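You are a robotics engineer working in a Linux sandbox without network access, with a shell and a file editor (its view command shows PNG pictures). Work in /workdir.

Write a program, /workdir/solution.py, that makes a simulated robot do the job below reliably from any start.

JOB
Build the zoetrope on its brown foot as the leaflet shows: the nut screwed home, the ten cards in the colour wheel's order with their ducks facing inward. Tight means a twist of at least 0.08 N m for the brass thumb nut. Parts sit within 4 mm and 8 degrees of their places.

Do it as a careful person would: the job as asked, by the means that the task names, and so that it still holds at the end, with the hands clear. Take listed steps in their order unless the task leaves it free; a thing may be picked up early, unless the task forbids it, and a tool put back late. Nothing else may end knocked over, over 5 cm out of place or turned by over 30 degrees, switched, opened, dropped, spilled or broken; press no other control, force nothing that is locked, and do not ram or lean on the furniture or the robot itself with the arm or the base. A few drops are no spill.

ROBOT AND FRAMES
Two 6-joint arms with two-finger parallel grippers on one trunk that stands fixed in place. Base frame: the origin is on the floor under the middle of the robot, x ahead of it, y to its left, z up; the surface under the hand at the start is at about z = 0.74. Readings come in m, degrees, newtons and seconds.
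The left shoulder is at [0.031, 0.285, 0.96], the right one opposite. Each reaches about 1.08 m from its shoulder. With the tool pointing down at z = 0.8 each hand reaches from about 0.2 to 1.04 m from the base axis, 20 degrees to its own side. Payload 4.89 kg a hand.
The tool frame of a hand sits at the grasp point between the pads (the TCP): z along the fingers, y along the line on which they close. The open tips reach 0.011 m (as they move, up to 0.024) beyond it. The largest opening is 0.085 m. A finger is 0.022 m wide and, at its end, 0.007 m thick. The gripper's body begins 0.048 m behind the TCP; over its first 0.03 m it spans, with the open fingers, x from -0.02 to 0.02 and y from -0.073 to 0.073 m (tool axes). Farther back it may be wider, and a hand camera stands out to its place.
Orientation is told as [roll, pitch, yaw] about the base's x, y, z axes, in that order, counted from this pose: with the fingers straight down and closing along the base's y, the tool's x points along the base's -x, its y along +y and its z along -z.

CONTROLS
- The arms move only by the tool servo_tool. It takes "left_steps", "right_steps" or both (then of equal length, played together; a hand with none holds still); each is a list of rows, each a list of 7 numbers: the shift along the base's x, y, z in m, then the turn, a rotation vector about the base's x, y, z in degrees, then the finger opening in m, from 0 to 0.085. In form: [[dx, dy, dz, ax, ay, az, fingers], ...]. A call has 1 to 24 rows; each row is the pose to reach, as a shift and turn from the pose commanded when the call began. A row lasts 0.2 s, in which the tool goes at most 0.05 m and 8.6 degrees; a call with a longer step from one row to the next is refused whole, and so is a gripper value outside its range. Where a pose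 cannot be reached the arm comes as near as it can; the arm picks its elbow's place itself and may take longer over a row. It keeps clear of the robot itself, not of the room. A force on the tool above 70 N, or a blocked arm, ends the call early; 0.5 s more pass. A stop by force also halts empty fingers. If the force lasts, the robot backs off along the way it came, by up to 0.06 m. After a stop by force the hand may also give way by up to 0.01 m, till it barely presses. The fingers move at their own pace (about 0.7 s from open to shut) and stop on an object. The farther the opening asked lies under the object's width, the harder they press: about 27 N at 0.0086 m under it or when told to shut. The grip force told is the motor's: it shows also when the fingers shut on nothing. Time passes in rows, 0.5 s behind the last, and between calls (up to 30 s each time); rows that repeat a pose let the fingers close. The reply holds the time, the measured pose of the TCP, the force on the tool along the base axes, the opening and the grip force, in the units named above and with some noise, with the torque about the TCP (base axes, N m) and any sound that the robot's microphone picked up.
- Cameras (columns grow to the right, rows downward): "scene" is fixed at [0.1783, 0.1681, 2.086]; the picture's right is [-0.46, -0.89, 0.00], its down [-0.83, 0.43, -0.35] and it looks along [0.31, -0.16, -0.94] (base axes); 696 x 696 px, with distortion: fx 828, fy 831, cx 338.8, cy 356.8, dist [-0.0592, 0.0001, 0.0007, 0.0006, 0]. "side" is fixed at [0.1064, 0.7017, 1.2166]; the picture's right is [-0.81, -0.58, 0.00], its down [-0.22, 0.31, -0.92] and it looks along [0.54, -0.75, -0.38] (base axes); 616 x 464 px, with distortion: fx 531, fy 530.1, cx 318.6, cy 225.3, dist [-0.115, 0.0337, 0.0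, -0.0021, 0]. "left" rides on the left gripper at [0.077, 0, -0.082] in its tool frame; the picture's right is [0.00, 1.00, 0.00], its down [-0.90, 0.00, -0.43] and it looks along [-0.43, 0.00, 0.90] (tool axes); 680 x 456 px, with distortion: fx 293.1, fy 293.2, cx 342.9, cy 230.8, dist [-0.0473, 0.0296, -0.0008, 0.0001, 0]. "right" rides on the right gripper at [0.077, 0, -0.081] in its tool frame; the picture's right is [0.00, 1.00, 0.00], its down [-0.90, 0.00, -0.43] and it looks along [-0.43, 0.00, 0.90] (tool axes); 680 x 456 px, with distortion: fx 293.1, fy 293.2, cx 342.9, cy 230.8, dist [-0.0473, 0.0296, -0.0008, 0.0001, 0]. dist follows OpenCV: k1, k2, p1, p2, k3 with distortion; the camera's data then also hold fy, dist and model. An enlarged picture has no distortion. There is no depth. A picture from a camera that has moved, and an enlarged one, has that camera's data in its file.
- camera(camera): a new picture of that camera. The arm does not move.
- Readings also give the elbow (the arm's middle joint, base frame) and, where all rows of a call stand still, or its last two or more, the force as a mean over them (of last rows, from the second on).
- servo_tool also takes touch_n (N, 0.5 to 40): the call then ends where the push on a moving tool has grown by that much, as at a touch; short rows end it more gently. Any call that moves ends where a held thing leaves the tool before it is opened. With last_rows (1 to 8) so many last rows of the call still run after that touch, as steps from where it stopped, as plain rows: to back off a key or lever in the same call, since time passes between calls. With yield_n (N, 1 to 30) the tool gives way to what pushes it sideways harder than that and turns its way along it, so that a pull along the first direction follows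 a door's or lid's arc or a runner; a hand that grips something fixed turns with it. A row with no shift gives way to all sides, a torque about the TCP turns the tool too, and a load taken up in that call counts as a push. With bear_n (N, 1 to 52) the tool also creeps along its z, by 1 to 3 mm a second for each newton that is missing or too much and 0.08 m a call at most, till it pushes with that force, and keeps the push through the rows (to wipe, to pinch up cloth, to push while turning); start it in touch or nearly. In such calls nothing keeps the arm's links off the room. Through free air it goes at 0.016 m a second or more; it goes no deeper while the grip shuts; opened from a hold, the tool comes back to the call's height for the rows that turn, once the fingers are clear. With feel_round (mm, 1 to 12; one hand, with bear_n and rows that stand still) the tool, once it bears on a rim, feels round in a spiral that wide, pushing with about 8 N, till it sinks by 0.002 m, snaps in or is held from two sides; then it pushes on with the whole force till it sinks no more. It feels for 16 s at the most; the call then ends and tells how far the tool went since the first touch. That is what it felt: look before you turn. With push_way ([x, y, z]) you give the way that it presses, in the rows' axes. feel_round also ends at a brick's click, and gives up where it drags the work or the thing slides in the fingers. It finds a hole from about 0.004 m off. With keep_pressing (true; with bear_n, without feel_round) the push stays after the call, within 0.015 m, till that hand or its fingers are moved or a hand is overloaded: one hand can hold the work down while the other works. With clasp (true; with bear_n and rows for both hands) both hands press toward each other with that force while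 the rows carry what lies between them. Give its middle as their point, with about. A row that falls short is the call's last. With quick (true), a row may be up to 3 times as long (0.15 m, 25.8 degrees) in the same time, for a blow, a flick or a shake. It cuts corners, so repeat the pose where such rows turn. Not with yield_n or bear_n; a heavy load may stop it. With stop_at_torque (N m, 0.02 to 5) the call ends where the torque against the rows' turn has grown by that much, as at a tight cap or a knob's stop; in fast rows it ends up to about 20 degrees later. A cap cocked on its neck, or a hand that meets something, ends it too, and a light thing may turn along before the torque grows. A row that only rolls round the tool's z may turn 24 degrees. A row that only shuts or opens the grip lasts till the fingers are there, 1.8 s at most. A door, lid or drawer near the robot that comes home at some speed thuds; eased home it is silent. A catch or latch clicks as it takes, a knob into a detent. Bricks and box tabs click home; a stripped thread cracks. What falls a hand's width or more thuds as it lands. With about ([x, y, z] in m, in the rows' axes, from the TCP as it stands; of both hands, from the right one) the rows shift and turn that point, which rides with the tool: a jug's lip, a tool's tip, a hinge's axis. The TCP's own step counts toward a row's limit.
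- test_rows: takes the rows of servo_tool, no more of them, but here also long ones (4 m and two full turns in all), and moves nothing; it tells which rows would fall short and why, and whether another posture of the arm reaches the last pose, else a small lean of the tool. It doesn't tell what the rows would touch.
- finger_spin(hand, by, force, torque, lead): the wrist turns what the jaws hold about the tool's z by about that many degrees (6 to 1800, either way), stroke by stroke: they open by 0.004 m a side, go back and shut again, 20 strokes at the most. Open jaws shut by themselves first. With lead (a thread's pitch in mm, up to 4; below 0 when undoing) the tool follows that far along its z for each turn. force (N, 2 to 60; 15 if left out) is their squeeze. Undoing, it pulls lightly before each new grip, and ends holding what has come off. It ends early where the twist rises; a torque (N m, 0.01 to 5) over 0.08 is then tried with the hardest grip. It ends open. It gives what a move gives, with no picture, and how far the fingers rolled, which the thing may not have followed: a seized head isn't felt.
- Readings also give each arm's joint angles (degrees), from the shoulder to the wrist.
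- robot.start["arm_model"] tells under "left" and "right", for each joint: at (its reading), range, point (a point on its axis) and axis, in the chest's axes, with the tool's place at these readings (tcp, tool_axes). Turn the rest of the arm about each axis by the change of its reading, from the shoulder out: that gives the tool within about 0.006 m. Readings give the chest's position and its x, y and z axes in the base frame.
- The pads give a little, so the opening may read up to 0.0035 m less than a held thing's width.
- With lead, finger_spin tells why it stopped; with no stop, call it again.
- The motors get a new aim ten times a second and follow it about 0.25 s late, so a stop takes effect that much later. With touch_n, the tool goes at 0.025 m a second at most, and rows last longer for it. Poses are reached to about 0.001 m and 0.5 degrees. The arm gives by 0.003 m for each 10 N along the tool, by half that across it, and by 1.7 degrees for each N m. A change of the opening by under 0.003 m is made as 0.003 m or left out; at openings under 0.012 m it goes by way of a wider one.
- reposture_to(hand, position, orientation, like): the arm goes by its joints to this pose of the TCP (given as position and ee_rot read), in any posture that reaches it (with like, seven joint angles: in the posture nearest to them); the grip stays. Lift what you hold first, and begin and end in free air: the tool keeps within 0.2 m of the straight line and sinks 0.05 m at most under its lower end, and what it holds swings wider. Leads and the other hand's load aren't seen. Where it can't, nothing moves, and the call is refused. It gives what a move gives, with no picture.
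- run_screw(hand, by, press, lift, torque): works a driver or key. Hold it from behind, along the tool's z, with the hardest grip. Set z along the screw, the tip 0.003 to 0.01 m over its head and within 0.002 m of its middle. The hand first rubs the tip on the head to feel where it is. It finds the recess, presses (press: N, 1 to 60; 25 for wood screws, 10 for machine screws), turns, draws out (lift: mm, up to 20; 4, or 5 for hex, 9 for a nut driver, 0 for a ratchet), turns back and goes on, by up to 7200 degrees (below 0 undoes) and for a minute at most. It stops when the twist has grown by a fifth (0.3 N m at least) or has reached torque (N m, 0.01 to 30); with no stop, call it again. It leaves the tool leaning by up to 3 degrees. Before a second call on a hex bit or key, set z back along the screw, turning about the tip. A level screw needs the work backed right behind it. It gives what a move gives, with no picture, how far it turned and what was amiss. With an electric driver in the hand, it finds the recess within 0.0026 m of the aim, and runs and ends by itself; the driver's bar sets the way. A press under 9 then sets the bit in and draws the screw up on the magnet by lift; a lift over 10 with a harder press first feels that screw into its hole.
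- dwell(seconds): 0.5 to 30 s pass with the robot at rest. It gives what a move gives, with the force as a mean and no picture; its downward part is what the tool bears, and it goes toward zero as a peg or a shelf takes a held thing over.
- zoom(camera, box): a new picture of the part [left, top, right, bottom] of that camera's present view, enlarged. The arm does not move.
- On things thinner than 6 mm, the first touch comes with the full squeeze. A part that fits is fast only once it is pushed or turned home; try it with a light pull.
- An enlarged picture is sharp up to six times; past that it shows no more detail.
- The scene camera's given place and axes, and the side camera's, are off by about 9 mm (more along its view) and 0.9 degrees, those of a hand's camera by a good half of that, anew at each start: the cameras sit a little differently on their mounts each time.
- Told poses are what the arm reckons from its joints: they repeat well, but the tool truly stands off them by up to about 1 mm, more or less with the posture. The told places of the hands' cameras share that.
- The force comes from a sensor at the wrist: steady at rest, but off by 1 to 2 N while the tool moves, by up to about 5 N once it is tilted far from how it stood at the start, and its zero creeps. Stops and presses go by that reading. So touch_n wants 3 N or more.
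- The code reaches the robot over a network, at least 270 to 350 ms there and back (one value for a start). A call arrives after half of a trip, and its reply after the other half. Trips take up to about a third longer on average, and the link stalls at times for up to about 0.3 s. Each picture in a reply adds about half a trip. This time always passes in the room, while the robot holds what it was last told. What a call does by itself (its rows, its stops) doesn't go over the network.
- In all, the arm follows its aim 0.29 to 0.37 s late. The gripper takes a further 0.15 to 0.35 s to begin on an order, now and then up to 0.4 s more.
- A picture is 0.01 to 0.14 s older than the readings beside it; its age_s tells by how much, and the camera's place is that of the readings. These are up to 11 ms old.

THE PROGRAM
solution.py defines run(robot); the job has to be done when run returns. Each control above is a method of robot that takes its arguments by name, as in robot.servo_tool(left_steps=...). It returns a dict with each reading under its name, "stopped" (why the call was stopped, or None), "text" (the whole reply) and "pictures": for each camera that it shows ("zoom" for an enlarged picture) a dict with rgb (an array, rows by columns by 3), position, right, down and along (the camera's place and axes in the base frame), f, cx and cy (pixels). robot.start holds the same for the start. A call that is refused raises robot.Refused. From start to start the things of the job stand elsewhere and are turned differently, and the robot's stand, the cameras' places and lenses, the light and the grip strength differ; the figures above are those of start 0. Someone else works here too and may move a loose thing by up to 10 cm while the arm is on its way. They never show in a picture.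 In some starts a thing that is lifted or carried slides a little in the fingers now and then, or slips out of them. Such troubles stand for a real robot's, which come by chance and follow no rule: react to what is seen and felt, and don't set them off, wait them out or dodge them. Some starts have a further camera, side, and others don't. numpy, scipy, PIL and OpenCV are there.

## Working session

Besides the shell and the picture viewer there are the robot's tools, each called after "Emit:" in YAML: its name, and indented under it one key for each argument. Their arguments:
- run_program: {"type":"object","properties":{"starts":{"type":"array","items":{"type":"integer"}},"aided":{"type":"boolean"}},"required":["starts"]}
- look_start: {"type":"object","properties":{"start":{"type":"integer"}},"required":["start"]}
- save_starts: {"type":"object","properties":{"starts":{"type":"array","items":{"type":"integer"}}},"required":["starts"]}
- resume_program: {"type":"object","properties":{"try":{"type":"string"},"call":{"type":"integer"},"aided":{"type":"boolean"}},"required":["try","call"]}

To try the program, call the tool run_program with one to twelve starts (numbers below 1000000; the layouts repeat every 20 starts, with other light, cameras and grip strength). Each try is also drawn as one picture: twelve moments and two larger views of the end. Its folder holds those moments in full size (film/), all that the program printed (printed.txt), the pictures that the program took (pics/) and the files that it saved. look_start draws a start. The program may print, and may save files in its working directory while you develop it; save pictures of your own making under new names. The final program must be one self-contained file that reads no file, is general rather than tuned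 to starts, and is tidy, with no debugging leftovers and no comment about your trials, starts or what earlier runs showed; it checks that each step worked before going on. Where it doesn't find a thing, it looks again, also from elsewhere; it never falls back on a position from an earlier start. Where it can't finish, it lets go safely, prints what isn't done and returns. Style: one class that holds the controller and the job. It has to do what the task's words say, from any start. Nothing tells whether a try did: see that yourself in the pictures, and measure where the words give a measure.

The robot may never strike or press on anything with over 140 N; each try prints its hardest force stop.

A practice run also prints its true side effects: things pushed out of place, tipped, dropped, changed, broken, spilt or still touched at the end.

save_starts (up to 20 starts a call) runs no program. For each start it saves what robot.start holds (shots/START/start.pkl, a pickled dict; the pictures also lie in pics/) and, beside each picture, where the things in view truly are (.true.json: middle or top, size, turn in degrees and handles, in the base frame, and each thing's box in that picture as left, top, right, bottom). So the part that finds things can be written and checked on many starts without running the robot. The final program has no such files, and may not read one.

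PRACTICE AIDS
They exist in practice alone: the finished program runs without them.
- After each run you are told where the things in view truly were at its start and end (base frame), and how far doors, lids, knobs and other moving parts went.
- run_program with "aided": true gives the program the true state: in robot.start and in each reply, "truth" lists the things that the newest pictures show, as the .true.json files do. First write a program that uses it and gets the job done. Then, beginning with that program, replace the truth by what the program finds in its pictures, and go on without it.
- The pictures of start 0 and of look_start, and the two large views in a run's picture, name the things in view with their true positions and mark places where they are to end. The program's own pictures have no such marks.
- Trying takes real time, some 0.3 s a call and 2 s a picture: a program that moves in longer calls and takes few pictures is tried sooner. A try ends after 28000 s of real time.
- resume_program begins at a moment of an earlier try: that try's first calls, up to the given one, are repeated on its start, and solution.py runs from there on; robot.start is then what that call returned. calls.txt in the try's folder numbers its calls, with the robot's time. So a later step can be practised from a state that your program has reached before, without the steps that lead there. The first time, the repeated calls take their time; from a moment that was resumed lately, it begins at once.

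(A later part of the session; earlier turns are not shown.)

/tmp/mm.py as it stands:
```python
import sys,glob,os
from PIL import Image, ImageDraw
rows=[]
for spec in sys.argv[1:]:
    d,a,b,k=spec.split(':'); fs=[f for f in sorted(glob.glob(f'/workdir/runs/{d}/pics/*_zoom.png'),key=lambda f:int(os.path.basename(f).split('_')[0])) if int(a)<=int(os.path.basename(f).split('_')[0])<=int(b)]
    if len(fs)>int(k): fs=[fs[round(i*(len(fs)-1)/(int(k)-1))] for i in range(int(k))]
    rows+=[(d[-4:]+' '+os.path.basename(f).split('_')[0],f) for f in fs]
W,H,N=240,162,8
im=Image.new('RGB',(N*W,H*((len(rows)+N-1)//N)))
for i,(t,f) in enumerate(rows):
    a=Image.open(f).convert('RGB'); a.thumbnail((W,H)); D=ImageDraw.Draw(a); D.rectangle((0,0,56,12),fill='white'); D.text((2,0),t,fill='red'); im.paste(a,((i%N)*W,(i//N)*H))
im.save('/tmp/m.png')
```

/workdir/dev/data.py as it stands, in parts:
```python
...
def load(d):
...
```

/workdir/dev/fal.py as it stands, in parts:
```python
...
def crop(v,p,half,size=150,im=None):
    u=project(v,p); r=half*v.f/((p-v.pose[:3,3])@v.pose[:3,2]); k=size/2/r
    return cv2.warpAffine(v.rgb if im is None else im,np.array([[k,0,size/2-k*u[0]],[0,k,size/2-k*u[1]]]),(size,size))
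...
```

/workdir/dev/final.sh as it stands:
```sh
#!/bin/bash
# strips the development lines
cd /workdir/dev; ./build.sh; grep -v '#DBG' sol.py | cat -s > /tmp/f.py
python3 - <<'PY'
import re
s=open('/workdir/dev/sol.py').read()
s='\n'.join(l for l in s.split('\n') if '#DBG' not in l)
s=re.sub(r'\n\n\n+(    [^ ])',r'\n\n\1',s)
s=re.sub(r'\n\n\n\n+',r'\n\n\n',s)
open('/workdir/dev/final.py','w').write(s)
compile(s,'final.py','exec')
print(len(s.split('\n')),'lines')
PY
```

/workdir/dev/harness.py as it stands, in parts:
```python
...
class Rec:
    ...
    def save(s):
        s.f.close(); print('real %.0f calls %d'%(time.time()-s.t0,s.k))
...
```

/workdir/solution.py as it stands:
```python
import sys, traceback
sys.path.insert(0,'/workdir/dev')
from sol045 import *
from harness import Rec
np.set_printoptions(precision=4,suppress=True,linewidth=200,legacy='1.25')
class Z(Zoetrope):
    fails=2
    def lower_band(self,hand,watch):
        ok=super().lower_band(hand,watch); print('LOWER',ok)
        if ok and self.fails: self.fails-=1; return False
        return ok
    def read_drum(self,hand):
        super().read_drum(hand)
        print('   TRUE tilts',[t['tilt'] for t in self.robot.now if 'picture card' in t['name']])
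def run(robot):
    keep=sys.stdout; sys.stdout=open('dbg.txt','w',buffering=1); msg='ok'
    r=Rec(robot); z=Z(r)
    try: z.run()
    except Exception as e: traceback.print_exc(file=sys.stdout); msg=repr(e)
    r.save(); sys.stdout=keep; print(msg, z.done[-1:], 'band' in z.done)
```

Emit:
run_program:
  starts: [6073,6136]
  aided: true

```text
start 6073: the program ran to its end; ended at 1279 s after 613 calls; force stops 0; side effects: none; picture: runs/045_start6073/film.png
truly, at the start (base frame, m): bearing bead middle [0.711, -0.1, 0.763], turned -124.0 degrees; drum disc middle [0.54, 0.179, 0.776], turned 106.0 degrees; picture card middle [0.73, -0.19, 0.796], turned -90.0 degrees; picture card middle [0.58, -0.31, 0.796], turned -90.0 degrees; picture card middle [0.73, -0.31, 0.796], turned -90.0 degrees; picture card middle [0.58, -0.19, 0.796], turned -90.0 degrees; picture card middle [0.655, -0.28, 0.796], turned -90.0 degrees; picture card middle [0.655, -0.16, 0.796], turned -90.0 degrees; picture card middle [0.73, -0.25, 0.796], turned -90.0 degrees; picture card middle [0.58, -0.25, 0.796], turned -90.0 degrees; picture card middle [0.655, -0.22, 0.796], turned -90.0 degrees; picture card middle [0.655, -0.34, 0.796], turned -90.0 degrees; drum band middle [0.831, 0.292, 0.768], turned -92.0 degrees; thick washer middle [0.836, 0.112, 0.76], turned -178.0 degrees; brass thumb nut middle [0.772, -0.134, 0.763], turned 30.0 degrees; zoetrope foot middle [0.62, -0.015, 0.807], turned -90.0 degrees
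truly, at the end (base frame, m): bearing bead middle [0.62, -0.014, 0.789], turned -80.0 degrees; drum disc middle [0.62, -0.014, 0.816], turned 36.0 degrees; picture card middle [0.581, -0.067, 0.836], turned 144.0 degrees; picture card middle [0.557, -0.034, 0.836], turned 108.0 degrees; picture card middle [0.559, 0.006, 0.836], turned 72.0 degrees; picture card middle [0.581, 0.04, 0.836], turned 36.0 degrees; picture card middle [0.62, 0.05, 0.836], turned 0.0 degrees; picture card middle [0.659, 0.039, 0.836], turned -36.0 degrees; picture card middle [0.683, 0.007, 0.836], turned -72.0 degrees; picture card middle [0.681, -0.034, 0.836], turned -108.0 degrees; picture card middle [0.657, -0.066, 0.836], turned -144.0 degrees; picture card middle [0.62, -0.08, 0.836], turned 180.0 degrees; drum band middle [0.62, -0.014, 0.823], turned -142.0 degrees; thick washer middle [0.62, -0.014, 0.84], turned 128.0 degrees; brass thumb nut middle [0.62, -0.014, 0.852], turned 44.0 degrees; orange t-shirt middle [0.694, 0.557, 0.778], its own corners (two of the hem, then the upper outer ends) [[0.65, 0.572, 0.745], [0.705, 0.575, 0.745], [0.793, 0.576, 0.745], [0.649, 0.505, 0.745]], the middle of its top edge [0.724, 0.555, 0.801], 19% lying open
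ok ['white'] True

start 6136: the program ran to its end; ended at 1181 s after 619 calls; force stops 0; side effects: none; picture: runs/045_start6136/film.png
truly, at the start (base frame, m): bearing bead middle [0.837, -0.064, 0.763], turned 9.0 degrees; drum disc middle [0.51, 0.131, 0.775], turned -62.0 degrees; picture card middle [0.73, -0.24, 0.796], turned -90.0 degrees; picture card middle [0.58, -0.36, 0.796], turned -90.0 degrees; picture card middle [0.73, -0.36, 0.796], turned -90.0 degrees; picture card middle [0.58, -0.24, 0.796], turned -90.0 degrees; picture card middle [0.655, -0.33, 0.796], turned -90.0 degrees; picture card middle [0.655, -0.21, 0.796], turned -90.0 degrees; picture card middle [0.73, -0.3, 0.796], turned -90.0 degrees; picture card middle [0.58, -0.3, 0.796], turned -90.0 degrees; picture card middle [0.655, -0.27, 0.796], turned -90.0 degrees; picture card middle [0.655, -0.39, 0.796], turned -90.0 degrees; drum band middle [0.787, 0.268, 0.768], turned 51.0 degrees; thick washer middle [0.744, -0.141, 0.76], turned 110.0 degrees; brass thumb nut middle [0.822, 0.058, 0.763], turned 46.0 degrees; zoetrope foot middle [0.62, -0.065, 0.807], turned -90.0 degrees
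truly, at the end (base frame, m): bearing bead middle [0.621, -0.065, 0.789], turned 60.0 degrees; drum disc middle [0.621, -0.065, 0.816], turned -108.0 degrees; picture card middle [0.582, -0.119, 0.836], turned 144.0 degrees; picture card middle [0.558, -0.086, 0.836], turned 108.0 degrees; picture card middle [0.56, -0.045, 0.836], turned 72.0 degrees; picture card middle [0.584, -0.014, 0.836], turned 36.0 degrees; picture card middle [0.621, 0.001, 0.836], turned 0.0 degrees; picture card middle [0.659, -0.014, 0.836], turned -36.0 degrees; picture card middle [0.682, -0.046, 0.836], turned -72.0 degrees; picture card middle [0.682, -0.085, 0.836], turned -108.0 degrees; picture card middle [0.66, -0.119, 0.836], turned -144.0 degrees; picture card middle [0.621, -0.131, 0.836], turned 180.0 degrees; drum band middle [0.621, -0.065, 0.823], turned -24.0 degrees; thick washer middle [0.621, -0.066, 0.84], turned 147.0 degrees; brass thumb nut middle [0.621, -0.066, 0.852], turned 41.0 degrees; orange t-shirt middle [0.694, 0.507, 0.778], its own corners (two of the hem, then the upper outer ends) [[0.65, 0.522, 0.745], [0.705, 0.525, 0.745], [0.793, 0.526, 0.745], [0.649, 0.455, 0.745]], the middle of its top edge [0.724, 0.505, 0.801], 19% lying open
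ok ['white'] True
```

```bash
cd /workdir/dev; ./final.sh; cp final.py /workdir/solution.py; cp final.py final_046.py; rm -rf src_046; cp -r src src_046; python3 /tmp/unused.py; awk 'length>120' final.py; wc -l final.py; grep -c "DBG\|self.say" final.py; for s in 6073 6136; do grep -h "LOWER\|TRUE tilts\|standing\|pinched\|ANOMALY\|band on drum" ../runs/045_start$s/dbg.txt | sed 's/| tcp.*//; s/np.int64//g' | cut -c1-260 | awk '/pinched/{printf "p%s ",$5; next}{print}'; done
```

```text
2097 lines
unused top {'run'}
unused methods {'__init__'}
undefined self attrs set()
unused locals finder {'_scale'}
2096 final.py
0
[242 551s] r standing {} 
   TRUE tilts [0, 0, 0, 0, 0, 0, 0, 0, 0, 0]
[429 934s] r standing {'red': (234, 0.0), 'orange': (198, 0.0), 'yellow': (162, 0.0), 'green': (126, 0.0), 'teal': (90, -0.5), 'blue': (54, -0.5), 'purple': (18, -4.5), 'pink': (342, 0.0), 'brown': (306, 0.0), 'white': (270, -4.0)} 
   TRUE tilts [0, 0, 0, 0, 0, 0, 4, 0, 0, 4]
[432 937s] r standing {'red': (234, -0.5), 'orange': (198, 0.0), 'yellow': (162, 0.0), 'green': (126, 0.0), 'teal': (90, 0.0), 'blue': (54, -0.5), 'purple': (18, -4.5), 'pink': (342, -0.5), 'brown': (306, 0.0), 'white': (270, -4.0)} 
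   TRUE tilts [0, 0, 0, 0, 0, 0, 4, 0, 0, 4]
LOWER True
[460 988s] r standing {'red': (234, -0.5), 'orange': (198, 0.0), 'yellow': (162, 0.0), 'green': (126, 0.0), 'teal': (90, 0.0), 'blue': (54, -0.5), 'purple': (18, -4.5), 'pink': (342, -0.5), 'brown': (306, 0.0), 'white': (270, -4.0)} 
   TRUE tilts [0, 0, 0, 0, 0, 0, 4, 0, 0, 4]
LOWER True
[479 1019s] r standing {'red': (234, 0.0), 'orange': (198, 0.0), 'yellow': (162, 0.0), 'green': (126, 0.0), 'teal': (90, -0.5), 'blue': (54, -0.5), 'purple': (18, -4.5), 'pink': (342, 0.0), 'brown': (306, 0.0), 'white': (270, -4.0)} 
   TRUE tilts [0, 0, 0, 0, 0, 0, 4, 0, 0, 4]
p18 p54 p90 p126 p162 p198 p234 p270 p306 p342 [568 1192s] r standing {'red': (234, -4.0), 'orange': (198, -2.5), 'yellow': (162, -3.0), 'green': (126, 0.0), 'teal': (90, -3.0), 'blue': (54, -0.5), 'purple': (18, -3.5), 'pink': (342, -3.0), 'brown': (306, -3.5), 'white': (270, -4.0)} 
   TRUE tilts [4, 2, 3, 0, 3, 0, 2, 2, 4, 4]
LOWER True
[590 1228s] r band on drum [-59.    2.3  56.3] tilt 0.2 share 0.29 
[607 1265s] r band on drum [-60.    1.1  56.6] tilt 0.7 share 0.31 
[611 1273s] r standing {'red': (235, 0.0), 'orange': (199, 0.0), 'yellow': (163, -4.0), 'green': (127, 0.0), 'teal': (91, -4.0), 'blue': (55, -0.5), 'purple': (19, -0.5), 'pink': (343, -3.5), 'brown': (307, -4.0), 'white': (271, -0.5)} 
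   TRUE tilts [0, 0, 4, 0, 4, 0, 0, 3, 4, 0]
[221 474s] r standing {} 
   TRUE tilts [0, 0, 0, 0, 0, 0, 0, 0, 0, 0]
[424 848s] r standing {'red': (234, -0.5), 'orange': (198, 0.0), 'yellow': (162, -0.5), 'green': (126, 0.0), 'teal': (90, -4.5), 'blue': (54, -0.5), 'purple': (18, 3.0), 'pink': (342, 0.0), 'brown': (306, -4.0), 'white': (270, -4.0)} 
   TRUE tilts [0, 0, 0, 0, 4, 0, 4, 0, 4, 4]
[427 851s] r standing {'red': (234, 0.0), 'orange': (198, 0.0), 'yellow': (162, -0.5), 'green': (126, -0.5), 'teal': (90, -4.5), 'blue': (54, -0.5), 'purple': (18, 3.0), 'pink': (342, 0.0), 'brown': (306, -4.0), 'white': (270, -4.0)} 
   TRUE tilts [0, 0, 0, 0, 4, 0, 4, 0, 4, 4]
p18 [438 871s] r standing {'red': (234, 0.0), 'orange': (198, 0.0), 'yellow': (162, 0.0), 'green': (126, 0.0), 'teal': (90, -4.0), 'blue': (54, 0.0), 'purple': (18, -2.5), 'pink': (342, 0.0), 'brown': (306, -3.5), 'white': (270, -4.0)} 
   TRUE tilts [0, 0, 0, 0, 4, 0, 2, 0, 4, 4]
LOWER True
[466 920s] r standing {'red': (233, 0.0), 'orange': (197, 0.0), 'yellow': (161, -0.5), 'green': (125, -0.5), 'teal': (89, -4.5), 'blue': (53, -0.5), 'purple': (17, -2.5), 'pink': (341, 0.0), 'brown': (305, -4.0), 'white': (269, -4.0)} 
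   TRUE tilts [0, 0, 0, 0, 4, 0, 2, 0, 4, 4]
LOWER True
[487 951s] r standing {'red': (234, 0.0), 'orange': (198, 0.0), 'yellow': (162, -0.5), 'green': (126, 0.0), 'teal': (90, -4.5), 'blue': (54, -0.5), 'purple': (18, -2.5), 'pink': (342, 0.0), 'brown': (306, -3.5), 'white': (270, -3.5)} 
   TRUE tilts [0, 0, 0, 0, 4, 0, 2, 0, 4, 4]
p18 p54 p90 p126 p162 p198 p234 p270 p306 p342 [573 1102s] r standing {'red': (234, -3.0), 'orange': (198, -2.5), 'yellow': (162, -3.0), 'green': (126, -3.5), 'teal': (90, 0.0), 'blue': (54, -3.5), 'purple': (18, -3.0), 'pink': (342, -4.0), 'brown': (306, -3.0), 'white': (270, -3.5)} 
   TRUE tilts [2, 2, 3, 3, 0, 3, 3, 4, 2, 3]
LOWER True
[597 1137s] r band on drum [-58.5   1.6  56. ] tilt 0.4 share 0.30 
[613 1168s] r band on drum [-59.    0.2  56.3] tilt 0.5 share 0.29 
[617 1175s] r standing {'red': (234, 0.0), 'orange': (198, 0.0), 'yellow': (162, -3.5), 'green': (126, -4.0), 'teal': (90, -0.5), 'blue': (54, -4.0), 'purple': (18, -4.5), 'pink': (342, -4.0), 'brown': (306, 0.0), 'white': (270, 0.0)} 
   TRUE tilts [0, 0, 3, 4, 0, 4, 4, 4, 0, 0]
```

Emit:
run_program:
  starts: [7000,7022,7044,7066,7088,7111,7133,7156,7175,7199]

```text
start 7000: the program ran to its end; ended at 966 s after 465 calls; force stops 0; side effects: none; picture: runs/046_start7000/film.png
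truly, at the start (base frame, m): bearing bead middle [0.73, -0.04, 0.763], turned -109.0 degrees; drum disc middle [0.524, 0.173, 0.776], turned 31.0 degrees; picture card middle [0.73, -0.19, 0.796], turned -90.0 degrees; picture card middle [0.58, -0.31, 0.796], turned -90.0 degrees; picture card middle [0.73, -0.31, 0.796], turned -90.0 degrees; picture card middle [0.58, -0.19, 0.796], turned -90.0 degrees; picture card middle [0.655, -0.28, 0.796], turned -90.0 degrees; picture card middle [0.655, -0.16, 0.796], turned -90.0 degrees; picture card middle [0.73, -0.25, 0.796], turned -90.0 degrees; picture card middle [0.58, -0.25, 0.796], turned -90.0 degrees; picture card middle [0.655, -0.22, 0.796], turned -90.0 degrees; picture card middle [0.655, -0.34, 0.796], turned -90.0 degrees; drum band middle [0.791, 0.331, 0.768], turned -8.0 degrees; thick washer middle [0.786, -0.201, 0.76], turned -75.0 degrees; brass thumb nut middle [0.824, -0.012, 0.763], turned -144.0 degrees; zoetrope foot middle [0.62, -0.015, 0.807], turned -90.0 degrees
truly, at the end (base frame, m): bearing bead middle [0.621, -0.014, 0.789], turned -46.0 degrees; drum disc middle [0.62, -0.015, 0.816], turned 0.0 degrees; picture card middle [0.583, -0.067, 0.836], turned 144.0 degrees; picture card middle [0.557, -0.036, 0.836], turned 108.0 degrees; picture card middle [0.557, 0.005, 0.836], turned 72.0 degrees; picture card middle [0.581, 0.039, 0.836], turned 36.0 degrees; picture card middle [0.62, 0.051, 0.836], turned 1.0 degrees; picture card middle [0.659, 0.039, 0.836], turned -36.0 degrees; picture card middle [0.683, 0.006, 0.836], turned -72.0 degrees; picture card middle [0.681, -0.034, 0.836], turned -108.0 degrees; picture card middle [0.658, -0.066, 0.836], turned -144.0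 degrees; picture card middle [0.621, -0.081, 0.836], turned 180.0 degrees; drum band middle [0.621, -0.013, 0.823], turned -87.0 degrees; thick washer middle [0.62, -0.015, 0.84], turned 138.0 degrees; brass thumb nut middle [0.62, -0.014, 0.852], turned -128.0 degrees; orange t-shirt middle [0.694, 0.557, 0.778], its own corners (two of the hem, then the upper outer ends) [[0.65, 0.572, 0.745], [0.705, 0.575, 0.745], [0.793, 0.576, 0.745], [0.649, 0.505, 0.745]], the middle of its top edge [0.724, 0.555, 0.801], 19% lying open
The zoetrope is built.

start 7022: the program ran to its end; ended at 1019 s after 509 calls; force stops 0; side effects: none; picture: runs/046_start7022/film.png
truly, at the start (base frame, m): bearing bead middle [0.659, 0.122, 0.763], turned 154.0 degrees; drum disc middle [0.61, 0.23, 0.776], turned -90.0 degrees; picture card middle [0.73, -0.14, 0.796], turned -90.0 degrees; picture card middle [0.58, -0.26, 0.796], turned -90.0 degrees; picture card middle [0.73, -0.26, 0.796], turned -90.0 degrees; picture card middle [0.58, -0.14, 0.796], turned -90.0 degrees; picture card middle [0.655, -0.23, 0.796], turned -90.0 degrees; picture card middle [0.655, -0.11, 0.796], turned -90.0 degrees; picture card middle [0.73, -0.2, 0.796], turned -90.0 degrees; picture card middle [0.58, -0.2, 0.796], turned -90.0 degrees; picture card middle [0.655, -0.17, 0.796], turned -90.0 degrees; picture card middle [0.655, -0.29, 0.796], turned -90.0 degrees; drum band middle [0.83, 0.372, 0.766], turned -90.0 degrees; thick washer middle [0.821, 0.045, 0.76], turned -31.0 degrees; brass thumb nut middle [0.824, -0.095, 0.763], turned 81.0 degrees; zoetrope foot middle [0.62, 0.035, 0.807], turned -90.0 degrees
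truly, at the end (base frame, m): bearing bead middle [0.621, 0.036, 0.789], turned -73.0 degrees; drum disc middle [0.621, 0.036, 0.816], turned -143.0 degrees; picture card middle [0.584, -0.017, 0.836], turned 145.0 degrees; picture card middle [0.558, 0.014, 0.836], turned 109.0 degrees; picture card middle [0.56, 0.054, 0.836], turned 73.0 degrees; picture card middle [0.581, 0.089, 0.836], turned 37.0 degrees; picture card middle [0.62, 0.102, 0.836], turned 1.0 degrees; picture card middle [0.659, 0.09, 0.836], turned -35.0 degrees; picture card middle [0.683, 0.057, 0.836], turned -71.0 degrees; picture card middle [0.684, 0.016, 0.836], turned -107.0 degrees; picture card middle [0.66, -0.017, 0.836], turned -143.0 degrees; picture card middle [0.622, -0.03, 0.836], turned -179.0 degrees; drum band middle [0.621, 0.036, 0.823], turned -166.0 degrees; thick washer middle [0.621, 0.036, 0.84], turned -82.0 degrees; brass thumb nut middle [0.62, 0.035, 0.852], turned 100.0 degrees; orange t-shirt middle [0.694, 0.607, 0.778], its own corners (two of the hem, then the upper outer ends) [[0.65, 0.622, 0.745], [0.705, 0.625, 0.745], [0.793, 0.626, 0.745], [0.649, 0.555, 0.745]], the middle of its top edge [0.724, 0.605, 0.801], 19% lying open
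The zoetrope is built.

start 7044: the program ran to its end; ended at 1166 s after 572 calls; force stops 0; side effects: none; picture: runs/046_start7044/film.png
truly, at the start (base frame, m): bearing bead middle [0.869, 0.232, 0.763], turned 66.0 degrees; drum disc middle [0.667, 0.287, 0.776], turned 12.0 degrees; picture card middle [0.83, -0.09, 0.796], turned -90.0 degrees; picture card middle [0.68, -0.21, 0.796], turned -90.0 degrees; picture card middle [0.83, -0.21, 0.796], turned -90.0 degrees; picture card middle [0.68, -0.09, 0.796], turned -90.0 degrees; picture card middle [0.755, -0.18, 0.796], turned -90.0 degrees; picture card middle [0.755, -0.06, 0.796], turned -90.0 degrees; picture card middle [0.83, -0.15, 0.796], turned -90.0 degrees; picture card middle [0.68, -0.15, 0.796], turned -90.0 degrees; picture card middle [0.755, -0.12, 0.796], turned -90.0 degrees; picture card middle [0.755, -0.24, 0.796], turned -90.0 degrees; drum band middle [0.891, 0.417, 0.768], turned 103.0 degrees; thick washer middle [0.933, -0.035, 0.76], turned -44.0 degrees; brass thumb nut middle [0.927, 0.159, 0.763], turned -84.0 degrees; zoetrope foot middle [0.72, 0.085, 0.807], turned -90.0 degrees
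truly, at the end (base frame, m): bearing bead middle [0.72, 0.085, 0.789], turned 105.0 degrees; drum disc middle [0.72, 0.085, 0.816], turned -36.0 degrees; picture card middle [0.681, 0.031, 0.836], turned 144.0 degrees; picture card middle [0.657, 0.064, 0.836], turned 108.0 degrees; picture card middle [0.657, 0.105, 0.836], turned 72.0 degrees; picture card middle [0.681, 0.138, 0.836], turned 36.0 degrees; picture card middle [0.72, 0.151, 0.836], turned 0.0 degrees; picture card middle [0.758, 0.139, 0.836], turned -36.0 degrees; picture card middle [0.783, 0.106, 0.836], turned -72.0 degrees; picture card middle [0.781, 0.066, 0.836], turned -108.0 degrees; picture card middle [0.759, 0.032, 0.836], turned -144.0 degrees; picture card middle [0.72, 0.021, 0.836], turned -180.0 degrees; drum band middle [0.72, 0.084, 0.823], turned 44.0 degrees; thick washer middle [0.72, 0.085, 0.84], turned -56.0 degrees; brass thumb nut middle [0.72, 0.085, 0.852], turned -79.0 degrees; orange t-shirt middle [0.794, 0.657, 0.778], its own corners (two of the hem, then the upper outer ends) [[0.75, 0.672, 0.745], [0.805, 0.675, 0.745], [0.893, 0.676, 0.745], [0.749, 0.605, 0.745]], the middle of its top edge [0.824, 0.655, 0.801], 19% lying open
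The zoetrope is built.

start 7066: the program ran to its end; ended at 934 s after 464 calls; force stops 0; side effects: none; picture: runs/046_start7066/film.png
truly, at the start (base frame, m): bearing bead middle [0.721, -0.15, 0.763], turned 157.0 degrees; drum disc middle [0.577, 0.109, 0.776], turned 85.0 degrees; picture card middle [0.78, -0.24, 0.796], turned -90.0 degrees; picture card middle [0.63, -0.36, 0.796], turned -90.0 degrees; picture card middle [0.78, -0.36, 0.796], turned -90.0 degrees; picture card middle [0.63, -0.24, 0.796], turned -90.0 degrees; picture card middle [0.705, -0.33, 0.796], turned -90.0 degrees; picture card middle [0.705, -0.21, 0.796], turned -90.0 degrees; picture card middle [0.78, -0.3, 0.796], turned -90.0 degrees; picture card middle [0.63, -0.3, 0.796], turned -90.0 degrees; picture card middle [0.705, -0.27, 0.796], turned -90.0 degrees; picture card middle [0.705, -0.39, 0.796], turned -90.0 degrees; drum band middle [0.81, 0.235, 0.768], turned -90.0 degrees; thick washer middle [0.83, -0.177, 0.76], turned -102.0 degrees; brass thumb nut middle [0.843, 0.07, 0.763], turned -139.0 degrees; zoetrope foot middle [0.67, -0.065, 0.807], turned -90.0 degrees
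truly, at the end (base frame, m): bearing bead middle [0.671, -0.066, 0.789], turned 119.0 degrees; drum disc middle [0.671, -0.065, 0.816], turned 37.0 degrees; picture card middle [0.632, -0.119, 0.836], turned 145.0 degrees; picture card middle [0.608, -0.086, 0.836], turned 109.0 degrees; picture card middle [0.61, -0.046, 0.836], turned 73.0 degrees; picture card middle [0.631, -0.012, 0.836], turned 37.0 degrees; picture card middle [0.67, 0.001, 0.836], turned 1.0 degrees; picture card middle [0.709, -0.012, 0.836], turned -35.0 degrees; picture card middle [0.733, -0.044, 0.836], turned -71.0 degrees; picture card middle [0.734, -0.085, 0.836], turned -107.0 degrees; picture card middle [0.71, -0.118, 0.836], turned -143.0 degrees; picture card middle [0.671, -0.131, 0.836], turned -179.0 degrees; drum band middle [0.67, -0.065, 0.823], turned -114.0 degrees; thick washer middle [0.67, -0.066, 0.84], turned -139.0 degrees; brass thumb nut middle [0.67, -0.066, 0.852], turned -161.0 degrees; orange t-shirt middle [0.744, 0.507, 0.778], its own corners (two of the hem, then the upper outer ends) [[0.7, 0.522, 0.745], [0.755, 0.525, 0.745], [0.843, 0.526, 0.745], [0.699, 0.455, 0.745]], the middle of its top edge [0.774, 0.505, 0.801], 19% lying open
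The zoetrope is built.

start 7088: the program ran to its end; ended at 1233 s after 596 calls; force stops 0; side effects: none; picture: runs/046_start7088/film.png
truly, at the start (base frame, m): bearing bead middle [0.698, 0.154, 0.763], turned -46.0 degrees; drum disc middle [0.504, 0.213, 0.774], turned 117.0 degrees; picture card middle [0.73, -0.14, 0.796], turned -90.0 degrees; picture card middle [0.58, -0.26, 0.796], turned -90.0 degrees; picture card middle [0.73, -0.26, 0.796], turned -90.0 degrees; picture card middle [0.58, -0.14, 0.796], turned -90.0 degrees; picture card middle [0.655, -0.23, 0.796], turned -90.0 degrees; picture card middle [0.655, -0.11, 0.796], turned -90.0 degrees; picture card middle [0.73, -0.2, 0.796], turned -90.0 degrees; picture card middle [0.58, -0.2, 0.796], turned -90.0 degrees; picture card middle [0.655, -0.17, 0.796], turned -90.0 degrees; picture card middle [0.655, -0.29, 0.796], turned -90.0 degrees; drum band middle [0.76, 0.335, 0.768], turned -90.0 degrees; thick washer middle [0.817, -0.033, 0.76], turned 36.0 degrees; brass thumb nut middle [0.71, 0.226, 0.763], turned 162.0 degrees; zoetrope foot middle [0.62, 0.035, 0.807], turned -90.0 degrees
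truly, at the end (base frame, m): bearing bead middle [0.62, 0.036, 0.789], turned 51.0 degrees; drum disc middle [0.62, 0.035, 0.816], turned 71.0 degrees; picture card middle [0.581, -0.018, 0.836], turned 144.0 degrees; picture card middle [0.557, 0.016, 0.836], turned 107.0 degrees; picture card middle [0.557, 0.056, 0.836], turned 71.0 degrees; picture card middle [0.581, 0.089, 0.836], turned 35.0 degrees; picture card middle [0.62, 0.101, 0.836], turned -1.0 degrees; picture card middle [0.659, 0.088, 0.836], turned -37.0 degrees; picture card middle [0.683, 0.055, 0.836], turned -72.0 degrees; picture card middle [0.681, 0.015, 0.836], turned -108.0 degrees; picture card middle [0.658, -0.018, 0.836], turned -145.0 degrees; picture card middle [0.619, -0.031, 0.836], turned 179.0 degrees; drum band middle [0.62, 0.035, 0.823], turned -115.0 degrees; thick washer middle [0.62, 0.035, 0.84], turned 23.0 degrees; brass thumb nut middle [0.62, 0.035, 0.852], turned 98.0 degrees; orange t-shirt middle [0.694, 0.607, 0.778], its own corners (two of the hem, then the upper outer ends) [[0.65, 0.622, 0.745], [0.705, 0.625, 0.745], [0.793, 0.626, 0.745], [0.649, 0.555, 0.745]], the middle of its top edge [0.724, 0.605, 0.801], 19% lying open
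The zoetrope is built.

start 7111: the program ran to its end; ended at 931 s after 475 calls; force stops 0; side effects: none; picture: runs/046_start7111/film.png
truly, at the start (base frame, m): bearing bead middle [0.86, -0.144, 0.763], turned 127.0 degrees; drum disc middle [0.664, 0.172, 0.776], turned -175.0 degrees; picture card middle [0.83, -0.19, 0.796], turned -90.0 degrees; picture card middle [0.68, -0.31, 0.796], turned -90.0 degrees; picture card middle [0.83, -0.31, 0.796], turned -90.0 degrees; picture card middle [0.68, -0.19, 0.796], turned -90.0 degrees; picture card middle [0.755, -0.28, 0.796], turned -90.0 degrees; picture card middle [0.755, -0.16, 0.796], turned -90.0 degrees; picture card middle [0.83, -0.25, 0.796], turned -90.0 degrees; picture card middle [0.68, -0.25, 0.796], turned -90.0 degrees; picture card middle [0.755, -0.22, 0.796], turned -90.0 degrees; picture card middle [0.755, -0.34, 0.796], turned -90.0 degrees; drum band middle [0.928, 0.309, 0.768], turned 170.0 degrees; thick washer middle [0.836, 0.002, 0.76], turned -112.0 degrees; brass thumb nut middle [0.907, -0.224, 0.763], turned -112.0 degrees; zoetrope foot middle [0.72, -0.015, 0.807], turned -90.0 degrees
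truly, at the end (base frame, m): bearing bead middle [0.72, -0.015, 0.789], turned -76.0 degrees; drum disc middle [0.719, -0.015, 0.816], turned 144.0 degrees; picture card middle [0.68, -0.068, 0.836], turned 144.0 degrees; picture card middle [0.656, -0.035, 0.836], turned 108.0 degrees; picture card middle [0.658, 0.005, 0.836], turned 72.0 degrees; picture card middle [0.68, 0.039, 0.836], turned 36.0 degrees; picture card middle [0.719, 0.051, 0.836], turned 0.0 degrees; picture card middle [0.758, 0.039, 0.836], turned -36.0 degrees; picture card middle [0.782, 0.006, 0.836], turned -72.0 degrees; picture card middle [0.782, -0.035, 0.836], turned -108.0 degrees; picture card middle [0.757, -0.066, 0.836], turned -144.0 degrees; picture card middle [0.719, -0.079, 0.836], turned 180.0 degrees; drum band middle [0.72, -0.013, 0.823], turned 99.0 degrees; thick washer middle [0.719, -0.015, 0.84], turned -4.0 degrees; brass thumb nut middle [0.719, -0.015, 0.852], turned -87.0 degrees; orange t-shirt middle [0.794, 0.557, 0.778], its own corners (two of the hem, then the upper outer ends) [[0.75, 0.572, 0.745], [0.805, 0.575, 0.745], [0.893, 0.576, 0.745], [0.749, 0.506, 0.745]], the middle of its top edge [0.823, 0.555, 0.801], 19% lying open
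The zoetrope is built.

start 7133: the program ran to its end; ended at 956 s after 461 calls; force stops 0; side effects: none; picture: runs/046_start7133/film.png
truly, at the start (base frame, m): bearing bead middle [0.711, -0.1, 0.763], turned -124.0 degrees; drum disc middle [0.54, 0.179, 0.776], turned 106.0 degrees; picture card middle [0.73, -0.19, 0.796], turned -90.0 degrees; picture card middle [0.58, -0.31, 0.796], turned -90.0 degrees; picture card middle [0.73, -0.31, 0.796], turned -90.0 degrees; picture card middle [0.58, -0.19, 0.796], turned -90.0 degrees; picture card middle [0.655, -0.28, 0.796], turned -90.0 degrees; picture card middle [0.655, -0.16, 0.796], turned -90.0 degrees; picture card middle [0.73, -0.25, 0.796], turned -90.0 degrees; picture card middle [0.58, -0.25, 0.796], turned -90.0 degrees; picture card middle [0.655, -0.22, 0.796], turned -90.0 degrees; picture card middle [0.655, -0.34, 0.796], turned -90.0 degrees; drum band middle [0.831, 0.292, 0.768], turned -92.0 degrees; thick washer middle [0.836, 0.112, 0.76], turned -178.0 degrees; brass thumb nut middle [0.772, -0.134, 0.763], turned 30.0 degrees; zoetrope foot middle [0.62, -0.015, 0.807], turned -90.0 degrees
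truly, at the end (base frame, m): bearing bead middle [0.621, -0.015, 0.789], turned -56.0 degrees; drum disc middle [0.62, -0.015, 0.816], turned 36.0 degrees; picture card middle [0.582, -0.068, 0.836], turned 145.0 degrees; picture card middle [0.558, -0.036, 0.836], turned 109.0 degrees; picture card middle [0.557, 0.005, 0.836], turned 72.0 degrees; picture card middle [0.581, 0.038, 0.836], turned 36.0 degrees; picture card middle [0.62, 0.049, 0.836], turned 0.0 degrees; picture card middle [0.659, 0.039, 0.836], turned -35.0 degrees; picture card middle [0.683, 0.006, 0.836], turned -72.0 degrees; picture card middle [0.683, -0.035, 0.836], turned -108.0 degrees; picture card middle [0.659, -0.068, 0.836], turned -144.0 degrees; picture card middle [0.621, -0.079, 0.836], turned -180.0 degrees; drum band middle [0.621, -0.014, 0.823], turned -142.0 degrees; thick washer middle [0.62, -0.015, 0.84], turned 126.0 degrees; brass thumb nut middle [0.62, -0.015, 0.852], turned 45.0 degrees; orange t-shirt middle [0.694, 0.557, 0.778], its own corners (two of the hem, then the upper outer ends) [[0.65, 0.572, 0.745], [0.705, 0.575, 0.745], [0.793, 0.576, 0.745], [0.649, 0.506, 0.745]], the middle of its top edge [0.723, 0.555, 0.801], 19% lying open
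The zoetrope is built.

start 7156: the program ran to its end; ended at 932 s after 460 calls; force stops 0; side effects: none; picture: runs/046_start7156/film.png
truly, at the start (base frame, m): bearing bead middle [0.837, -0.064, 0.763], turned 9.0 degrees; drum disc middle [0.51, 0.131, 0.775], turned -62.0 degrees; picture card middle [0.73, -0.24, 0.796], turned -90.0 degrees; picture card middle [0.58, -0.36, 0.796], turned -90.0 degrees; picture card middle [0.73, -0.36, 0.796], turned -90.0 degrees; picture card middle [0.58, -0.24, 0.796], turned -90.0 degrees; picture card middle [0.655, -0.33, 0.796], turned -90.0 degrees; picture card middle [0.655, -0.21, 0.796], turned -90.0 degrees; picture card middle [0.73, -0.3, 0.796], turned -90.0 degrees; picture card middle [0.58, -0.3, 0.796], turned -90.0 degrees; picture card middle [0.655, -0.27, 0.796], turned -90.0 degrees; picture card middle [0.655, -0.39, 0.796], turned -90.0 degrees; drum band middle [0.787, 0.268, 0.768], turned 51.0 degrees; thick washer middle [0.744, -0.141, 0.76], turned 110.0 degrees; brass thumb nut middle [0.822, 0.058, 0.763], turned 46.0 degrees; zoetrope foot middle [0.62, -0.065, 0.807], turned -90.0 degrees
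truly, at the end (base frame, m): bearing bead middle [0.62, -0.065, 0.789], turned -174.0 degrees; drum disc middle [0.62, -0.065, 0.816], turned -109.0 degrees; picture card middle [0.581, -0.118, 0.836], turned 144.0 degrees; picture card middle [0.557, -0.085, 0.836], turned 108.0 degrees; picture card middle [0.557, -0.044, 0.836], turned 71.0 degrees; picture card middle [0.581, -0.011, 0.836], turned 35.0 degrees; picture card middle [0.62, 0.001, 0.836], turned -1.0 degrees; picture card middle [0.659, -0.012, 0.836], turned -36.0 degrees; picture card middle [0.681, -0.046, 0.836], turned -73.0 degrees; picture card middle [0.682, -0.086, 0.836], turned -109.0 degrees; picture card middle [0.658, -0.119, 0.836], turned -145.0 degrees; picture card middle [0.619, -0.131, 0.836], turned 179.0 degrees; drum band middle [0.62, -0.065, 0.823], turned -25.0 degrees; thick washer middle [0.62, -0.065, 0.84], turned 148.0 degrees; brass thumb nut middle [0.62, -0.065, 0.852], turned 38.0 degrees; orange t-shirt middle [0.694, 0.507, 0.778], its own corners (two of the hem, then the upper outer ends) [[0.65, 0.522, 0.745], [0.705, 0.525, 0.745], [0.793, 0.526, 0.745], [0.649, 0.455, 0.745]], the middle of its top edge [0.724, 0.505, 0.801], 19% lying open
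The zoetrope is built.

start 7175: the program ran to its end; ended at 938 s after 457 calls; force stops 0; side effects: none; picture: runs/046_start7175/film.png
truly, at the start (base frame, m): bearing bead middle [0.815, -0.215, 0.763], turned -109.0 degrees; drum disc middle [0.61, 0.18, 0.776], turned -90.0 degrees; picture card middle [0.73, -0.19, 0.796], turned -90.0 degrees; picture card middle [0.58, -0.31, 0.796], turned -90.0 degrees; picture card middle [0.73, -0.31, 0.796], turned -90.0 degrees; picture card middle [0.58, -0.19, 0.796], turned -90.0 degrees; picture card middle [0.655, -0.28, 0.796], turned -90.0 degrees; picture card middle [0.655, -0.16, 0.796], turned -90.0 degrees; picture card middle [0.73, -0.25, 0.796], turned -90.0 degrees; picture card middle [0.58, -0.25, 0.796], turned -90.0 degrees; picture card middle [0.655, -0.22, 0.796], turned -90.0 degrees; picture card middle [0.655, -0.34, 0.796], turned -90.0 degrees; drum band middle [0.853, 0.311, 0.767], turned 107.0 degrees; thick washer middle [0.665, -0.099, 0.76], turned 5.0 degrees; brass thumb nut middle [0.8, 0.173, 0.763], turned 49.0 degrees; zoetrope foot middle [0.62, -0.015, 0.807], turned -90.0 degrees
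truly, at the end (base frame, m): bearing bead middle [0.621, -0.015, 0.789], turned 1.0 degrees; drum disc middle [0.621, -0.015, 0.816], turned -144.0 degrees; picture card middle [0.583, -0.067, 0.836], turned 144.0 degrees; picture card middle [0.558, -0.035, 0.836], turned 108.0 degrees; picture card middle [0.558, 0.006, 0.836], turned 72.0 degrees; picture card middle [0.582, 0.038, 0.836], turned 36.0 degrees; picture card middle [0.621, 0.051, 0.836], turned 0.0 degrees; picture card middle [0.66, 0.038, 0.836], turned -36.0 degrees; picture card middle [0.684, 0.005, 0.836], turned -72.0 degrees; picture card middle [0.681, -0.036, 0.836], turned -108.0 degrees; picture card middle [0.659, -0.069, 0.836], turned -144.0 degrees; picture card middle [0.62, -0.079, 0.836], turned 180.0 degrees; drum band middle [0.621, -0.014, 0.823], turned 37.0 degrees; thick washer middle [0.62, -0.016, 0.84], turned -132.0 degrees; brass thumb nut middle [0.621, -0.015, 0.852], turned 43.0 degrees; orange t-shirt middle [0.694, 0.557, 0.778], its own corners (two of the hem, then the upper outer ends) [[0.65, 0.572, 0.745], [0.705, 0.575, 0.745], [0.793, 0.576, 0.745], [0.649, 0.505, 0.745]], the middle of its top edge [0.724, 0.555, 0.801], 19% lying open
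The zoetrope is built.

start 7199: the program ran to its end; ended at 1034 s after 511 calls; force stops 0; side effects: none; picture: runs/046_start7199/film.png
truly, at the start (base frame, m): bearing bead middle [0.836, 0.054, 0.763], turned -143.0 degrees; drum disc middle [0.605, 0.126, 0.776], turned -42.0 degrees; picture card middle [0.78, -0.24, 0.796], turned -90.0 degrees; picture card middle [0.63, -0.36, 0.796], turned -90.0 degrees; picture card middle [0.78, -0.36, 0.796], turned -90.0 degrees; picture card middle [0.63, -0.24, 0.796], turned -90.0 degrees; picture card middle [0.705, -0.33, 0.796], turned -90.0 degrees; picture card middle [0.705, -0.21, 0.796], turned -90.0 degrees; picture card middle [0.78, -0.3, 0.796], turned -90.0 degrees; picture card middle [0.63, -0.3, 0.796], turned -90.0 degrees; picture card middle [0.705, -0.27, 0.796], turned -90.0 degrees; picture card middle [0.705, -0.39, 0.796], turned -90.0 degrees; drum band middle [0.9, 0.261, 0.767], turned -101.0 degrees; thick washer middle [0.865, -0.088, 0.76], turned 144.0 degrees; brass thumb nut middle [0.78, -0.142, 0.763], turned 0.0 degrees; zoetrope foot middle [0.67, -0.065, 0.807], turned -90.0 degrees
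truly, at the end (base frame, m): bearing bead middle [0.67, -0.065, 0.789], turned -12.0 degrees; drum disc middle [0.669, -0.065, 0.816], turned -72.0 degrees; picture card middle [0.631, -0.116, 0.836], turned 144.0 degrees; picture card middle [0.608, -0.084, 0.836], turned 108.0 degrees; picture card middle [0.606, -0.044, 0.836], turned 72.0 degrees; picture card middle [0.63, -0.011, 0.836], turned 36.0 degrees; picture card middle [0.669, 0.001, 0.836], turned 0.0 degrees; picture card middle [0.708, -0.011, 0.836], turned -36.0 degrees; picture card middle [0.732, -0.044, 0.836], turned -72.0 degrees; picture card middle [0.732, -0.085, 0.836], turned -108.0 degrees; picture card middle [0.708, -0.118, 0.836], turned -144.0 degrees; picture card middle [0.669, -0.128, 0.836], turned 180.0 degrees; drum band middle [0.669, -0.066, 0.823], turned -176.0 degrees; thick washer middle [0.669, -0.065, 0.84], turned 128.0 degrees; brass thumb nut middle [0.669, -0.065, 0.852], turned 85.0 degrees; orange t-shirt middle [0.744, 0.507, 0.778], its own corners (two of the hem, then the upper outer ends) [[0.7, 0.522, 0.745], [0.755, 0.525, 0.745], [0.843, 0.526, 0.745], [0.699, 0.456, 0.745]], the middle of its top edge [0.773, 0.505, 0.801], 19% lying open
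The zoetrope is built.
```

```bash
cd /workdir/dev; python3 - <<'EOF'
import glob,json,os
from PIL import Image, ImageDraw
ims=[]
for d in sorted(glob.glob('/workdir/runs/046_*')):
    out=[];ring=[]
    for f in sorted(glob.glob(d+'/pics/*_zoom.json'),key=lambda f:int(os.path.basename(f).split('_')[0])):
        J=json.load(open(f)); n=int(os.path.basename(f).split('_')[0])
        if -0.98<J['along'][2]<-0.963 and 450<J['f']<600 and 1.04<J['position'][2]<1.08: out.append(n)
        if J['f']>1400 and 0.975<J['position'][2]<1.0: ring.append(n)
    print(d[-4:],'spindle views',ring,'drum views',out,n)
    a=Image.open(f'{d}/pics/{out[-1]:03d}_zoom.png').convert('RGB').crop((120,0,560,455)).resize((380,393)); ImageDraw.Draw(a).text((3,3),d[-4:],fill='red'); ims.append(a)
im=Image.new('RGB',(1900,786))
for i,a in enumerate(ims): im.paste(a,((i%5)*380,(i//5)*393))
im.save('/tmp/m.png')
EOF
```

```text
7000 spindle views [56, 114, 144] drum views [259, 456, 460, 515] 515
7022 spindle views [58, 115, 145] drum views [304, 503, 506, 561] 561
7044 spindle views [58, 71, 72, 73, 125, 153] drum views [259, 332, 434, 570, 573, 627] 627
7066 spindle views [55, 115, 144] drum views [259, 458, 462, 513] 513
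7088 spindle views [58, 114, 143] drum views [248, 302, 396, 441, 483, 597, 600, 652] 652
7111 spindle views [55, 111, 142] drum views [264, 474, 477, 490, 524] 524
7133 spindle views [56, 114, 143] drum views [255, 456, 459, 511] 511
7156 spindle views [58, 117, 143] drum views [252, 453, 457, 510] 510
7175 spindle views [56, 111, 138] drum views [253, 451, 454, 507] 507
7199 spindle views [57, 154, 181] drum views [300, 506, 509, 561] 561
```

View /tmp/m.png

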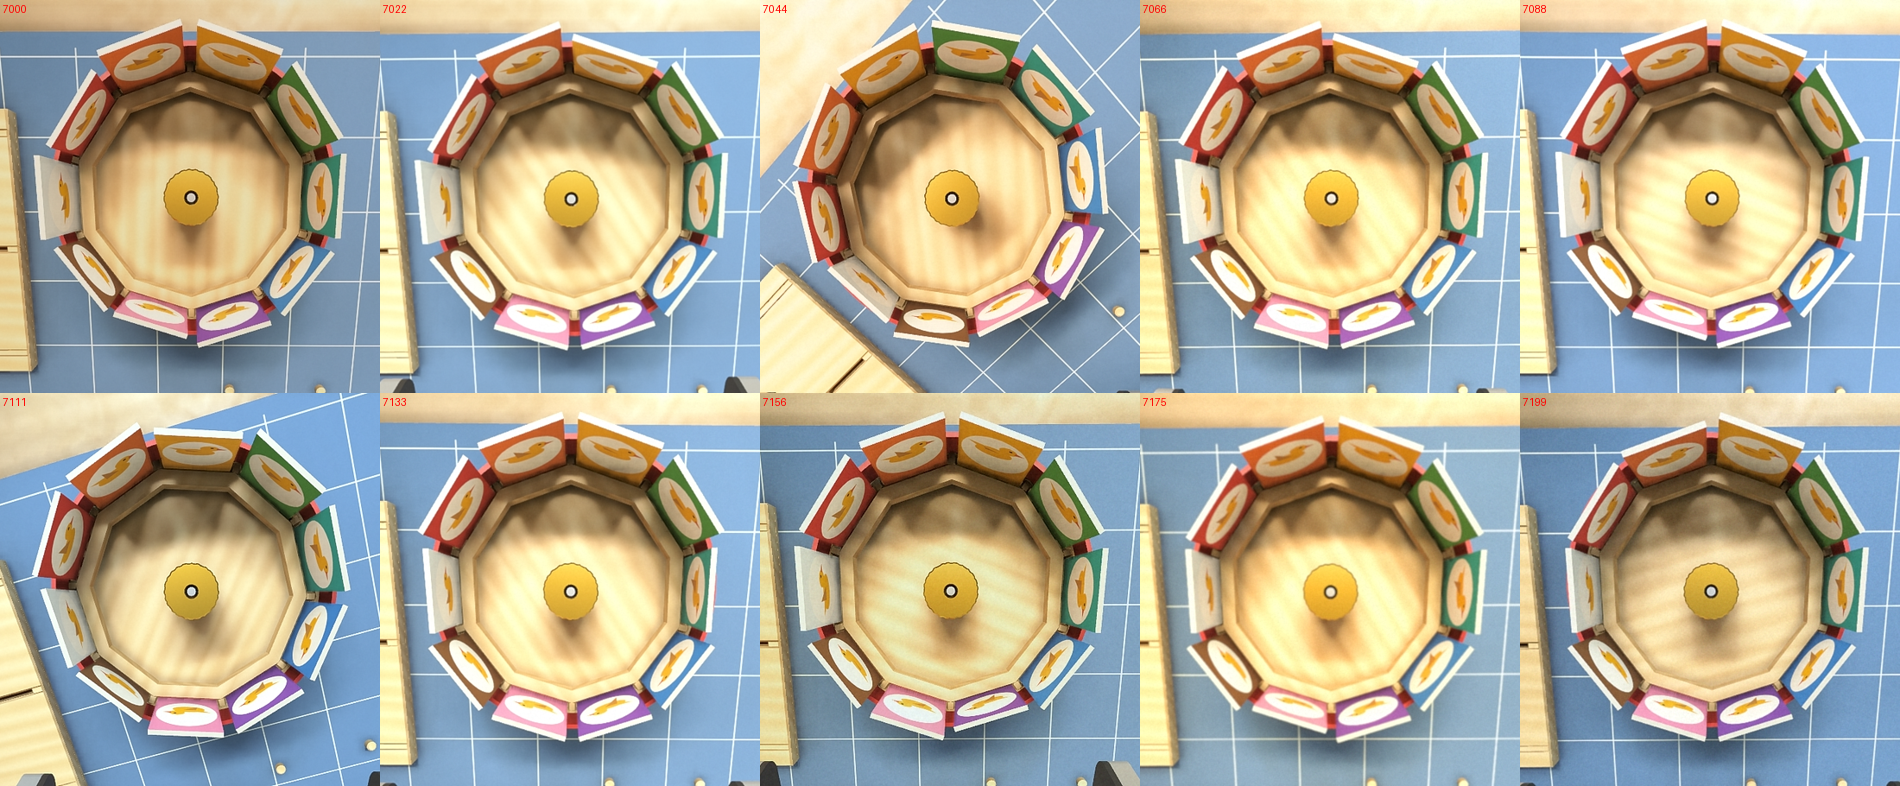

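```bash
cd /workdir/dev; python3 /tmp/mm.py 046_start7044:315:434:16 046_start7088:285:396:16 046_start7088:428:483:8 046_start7199:55:154:16 046_start7022:140:290:8 046_start7044:55:90:8
```

```text
(no output)
```

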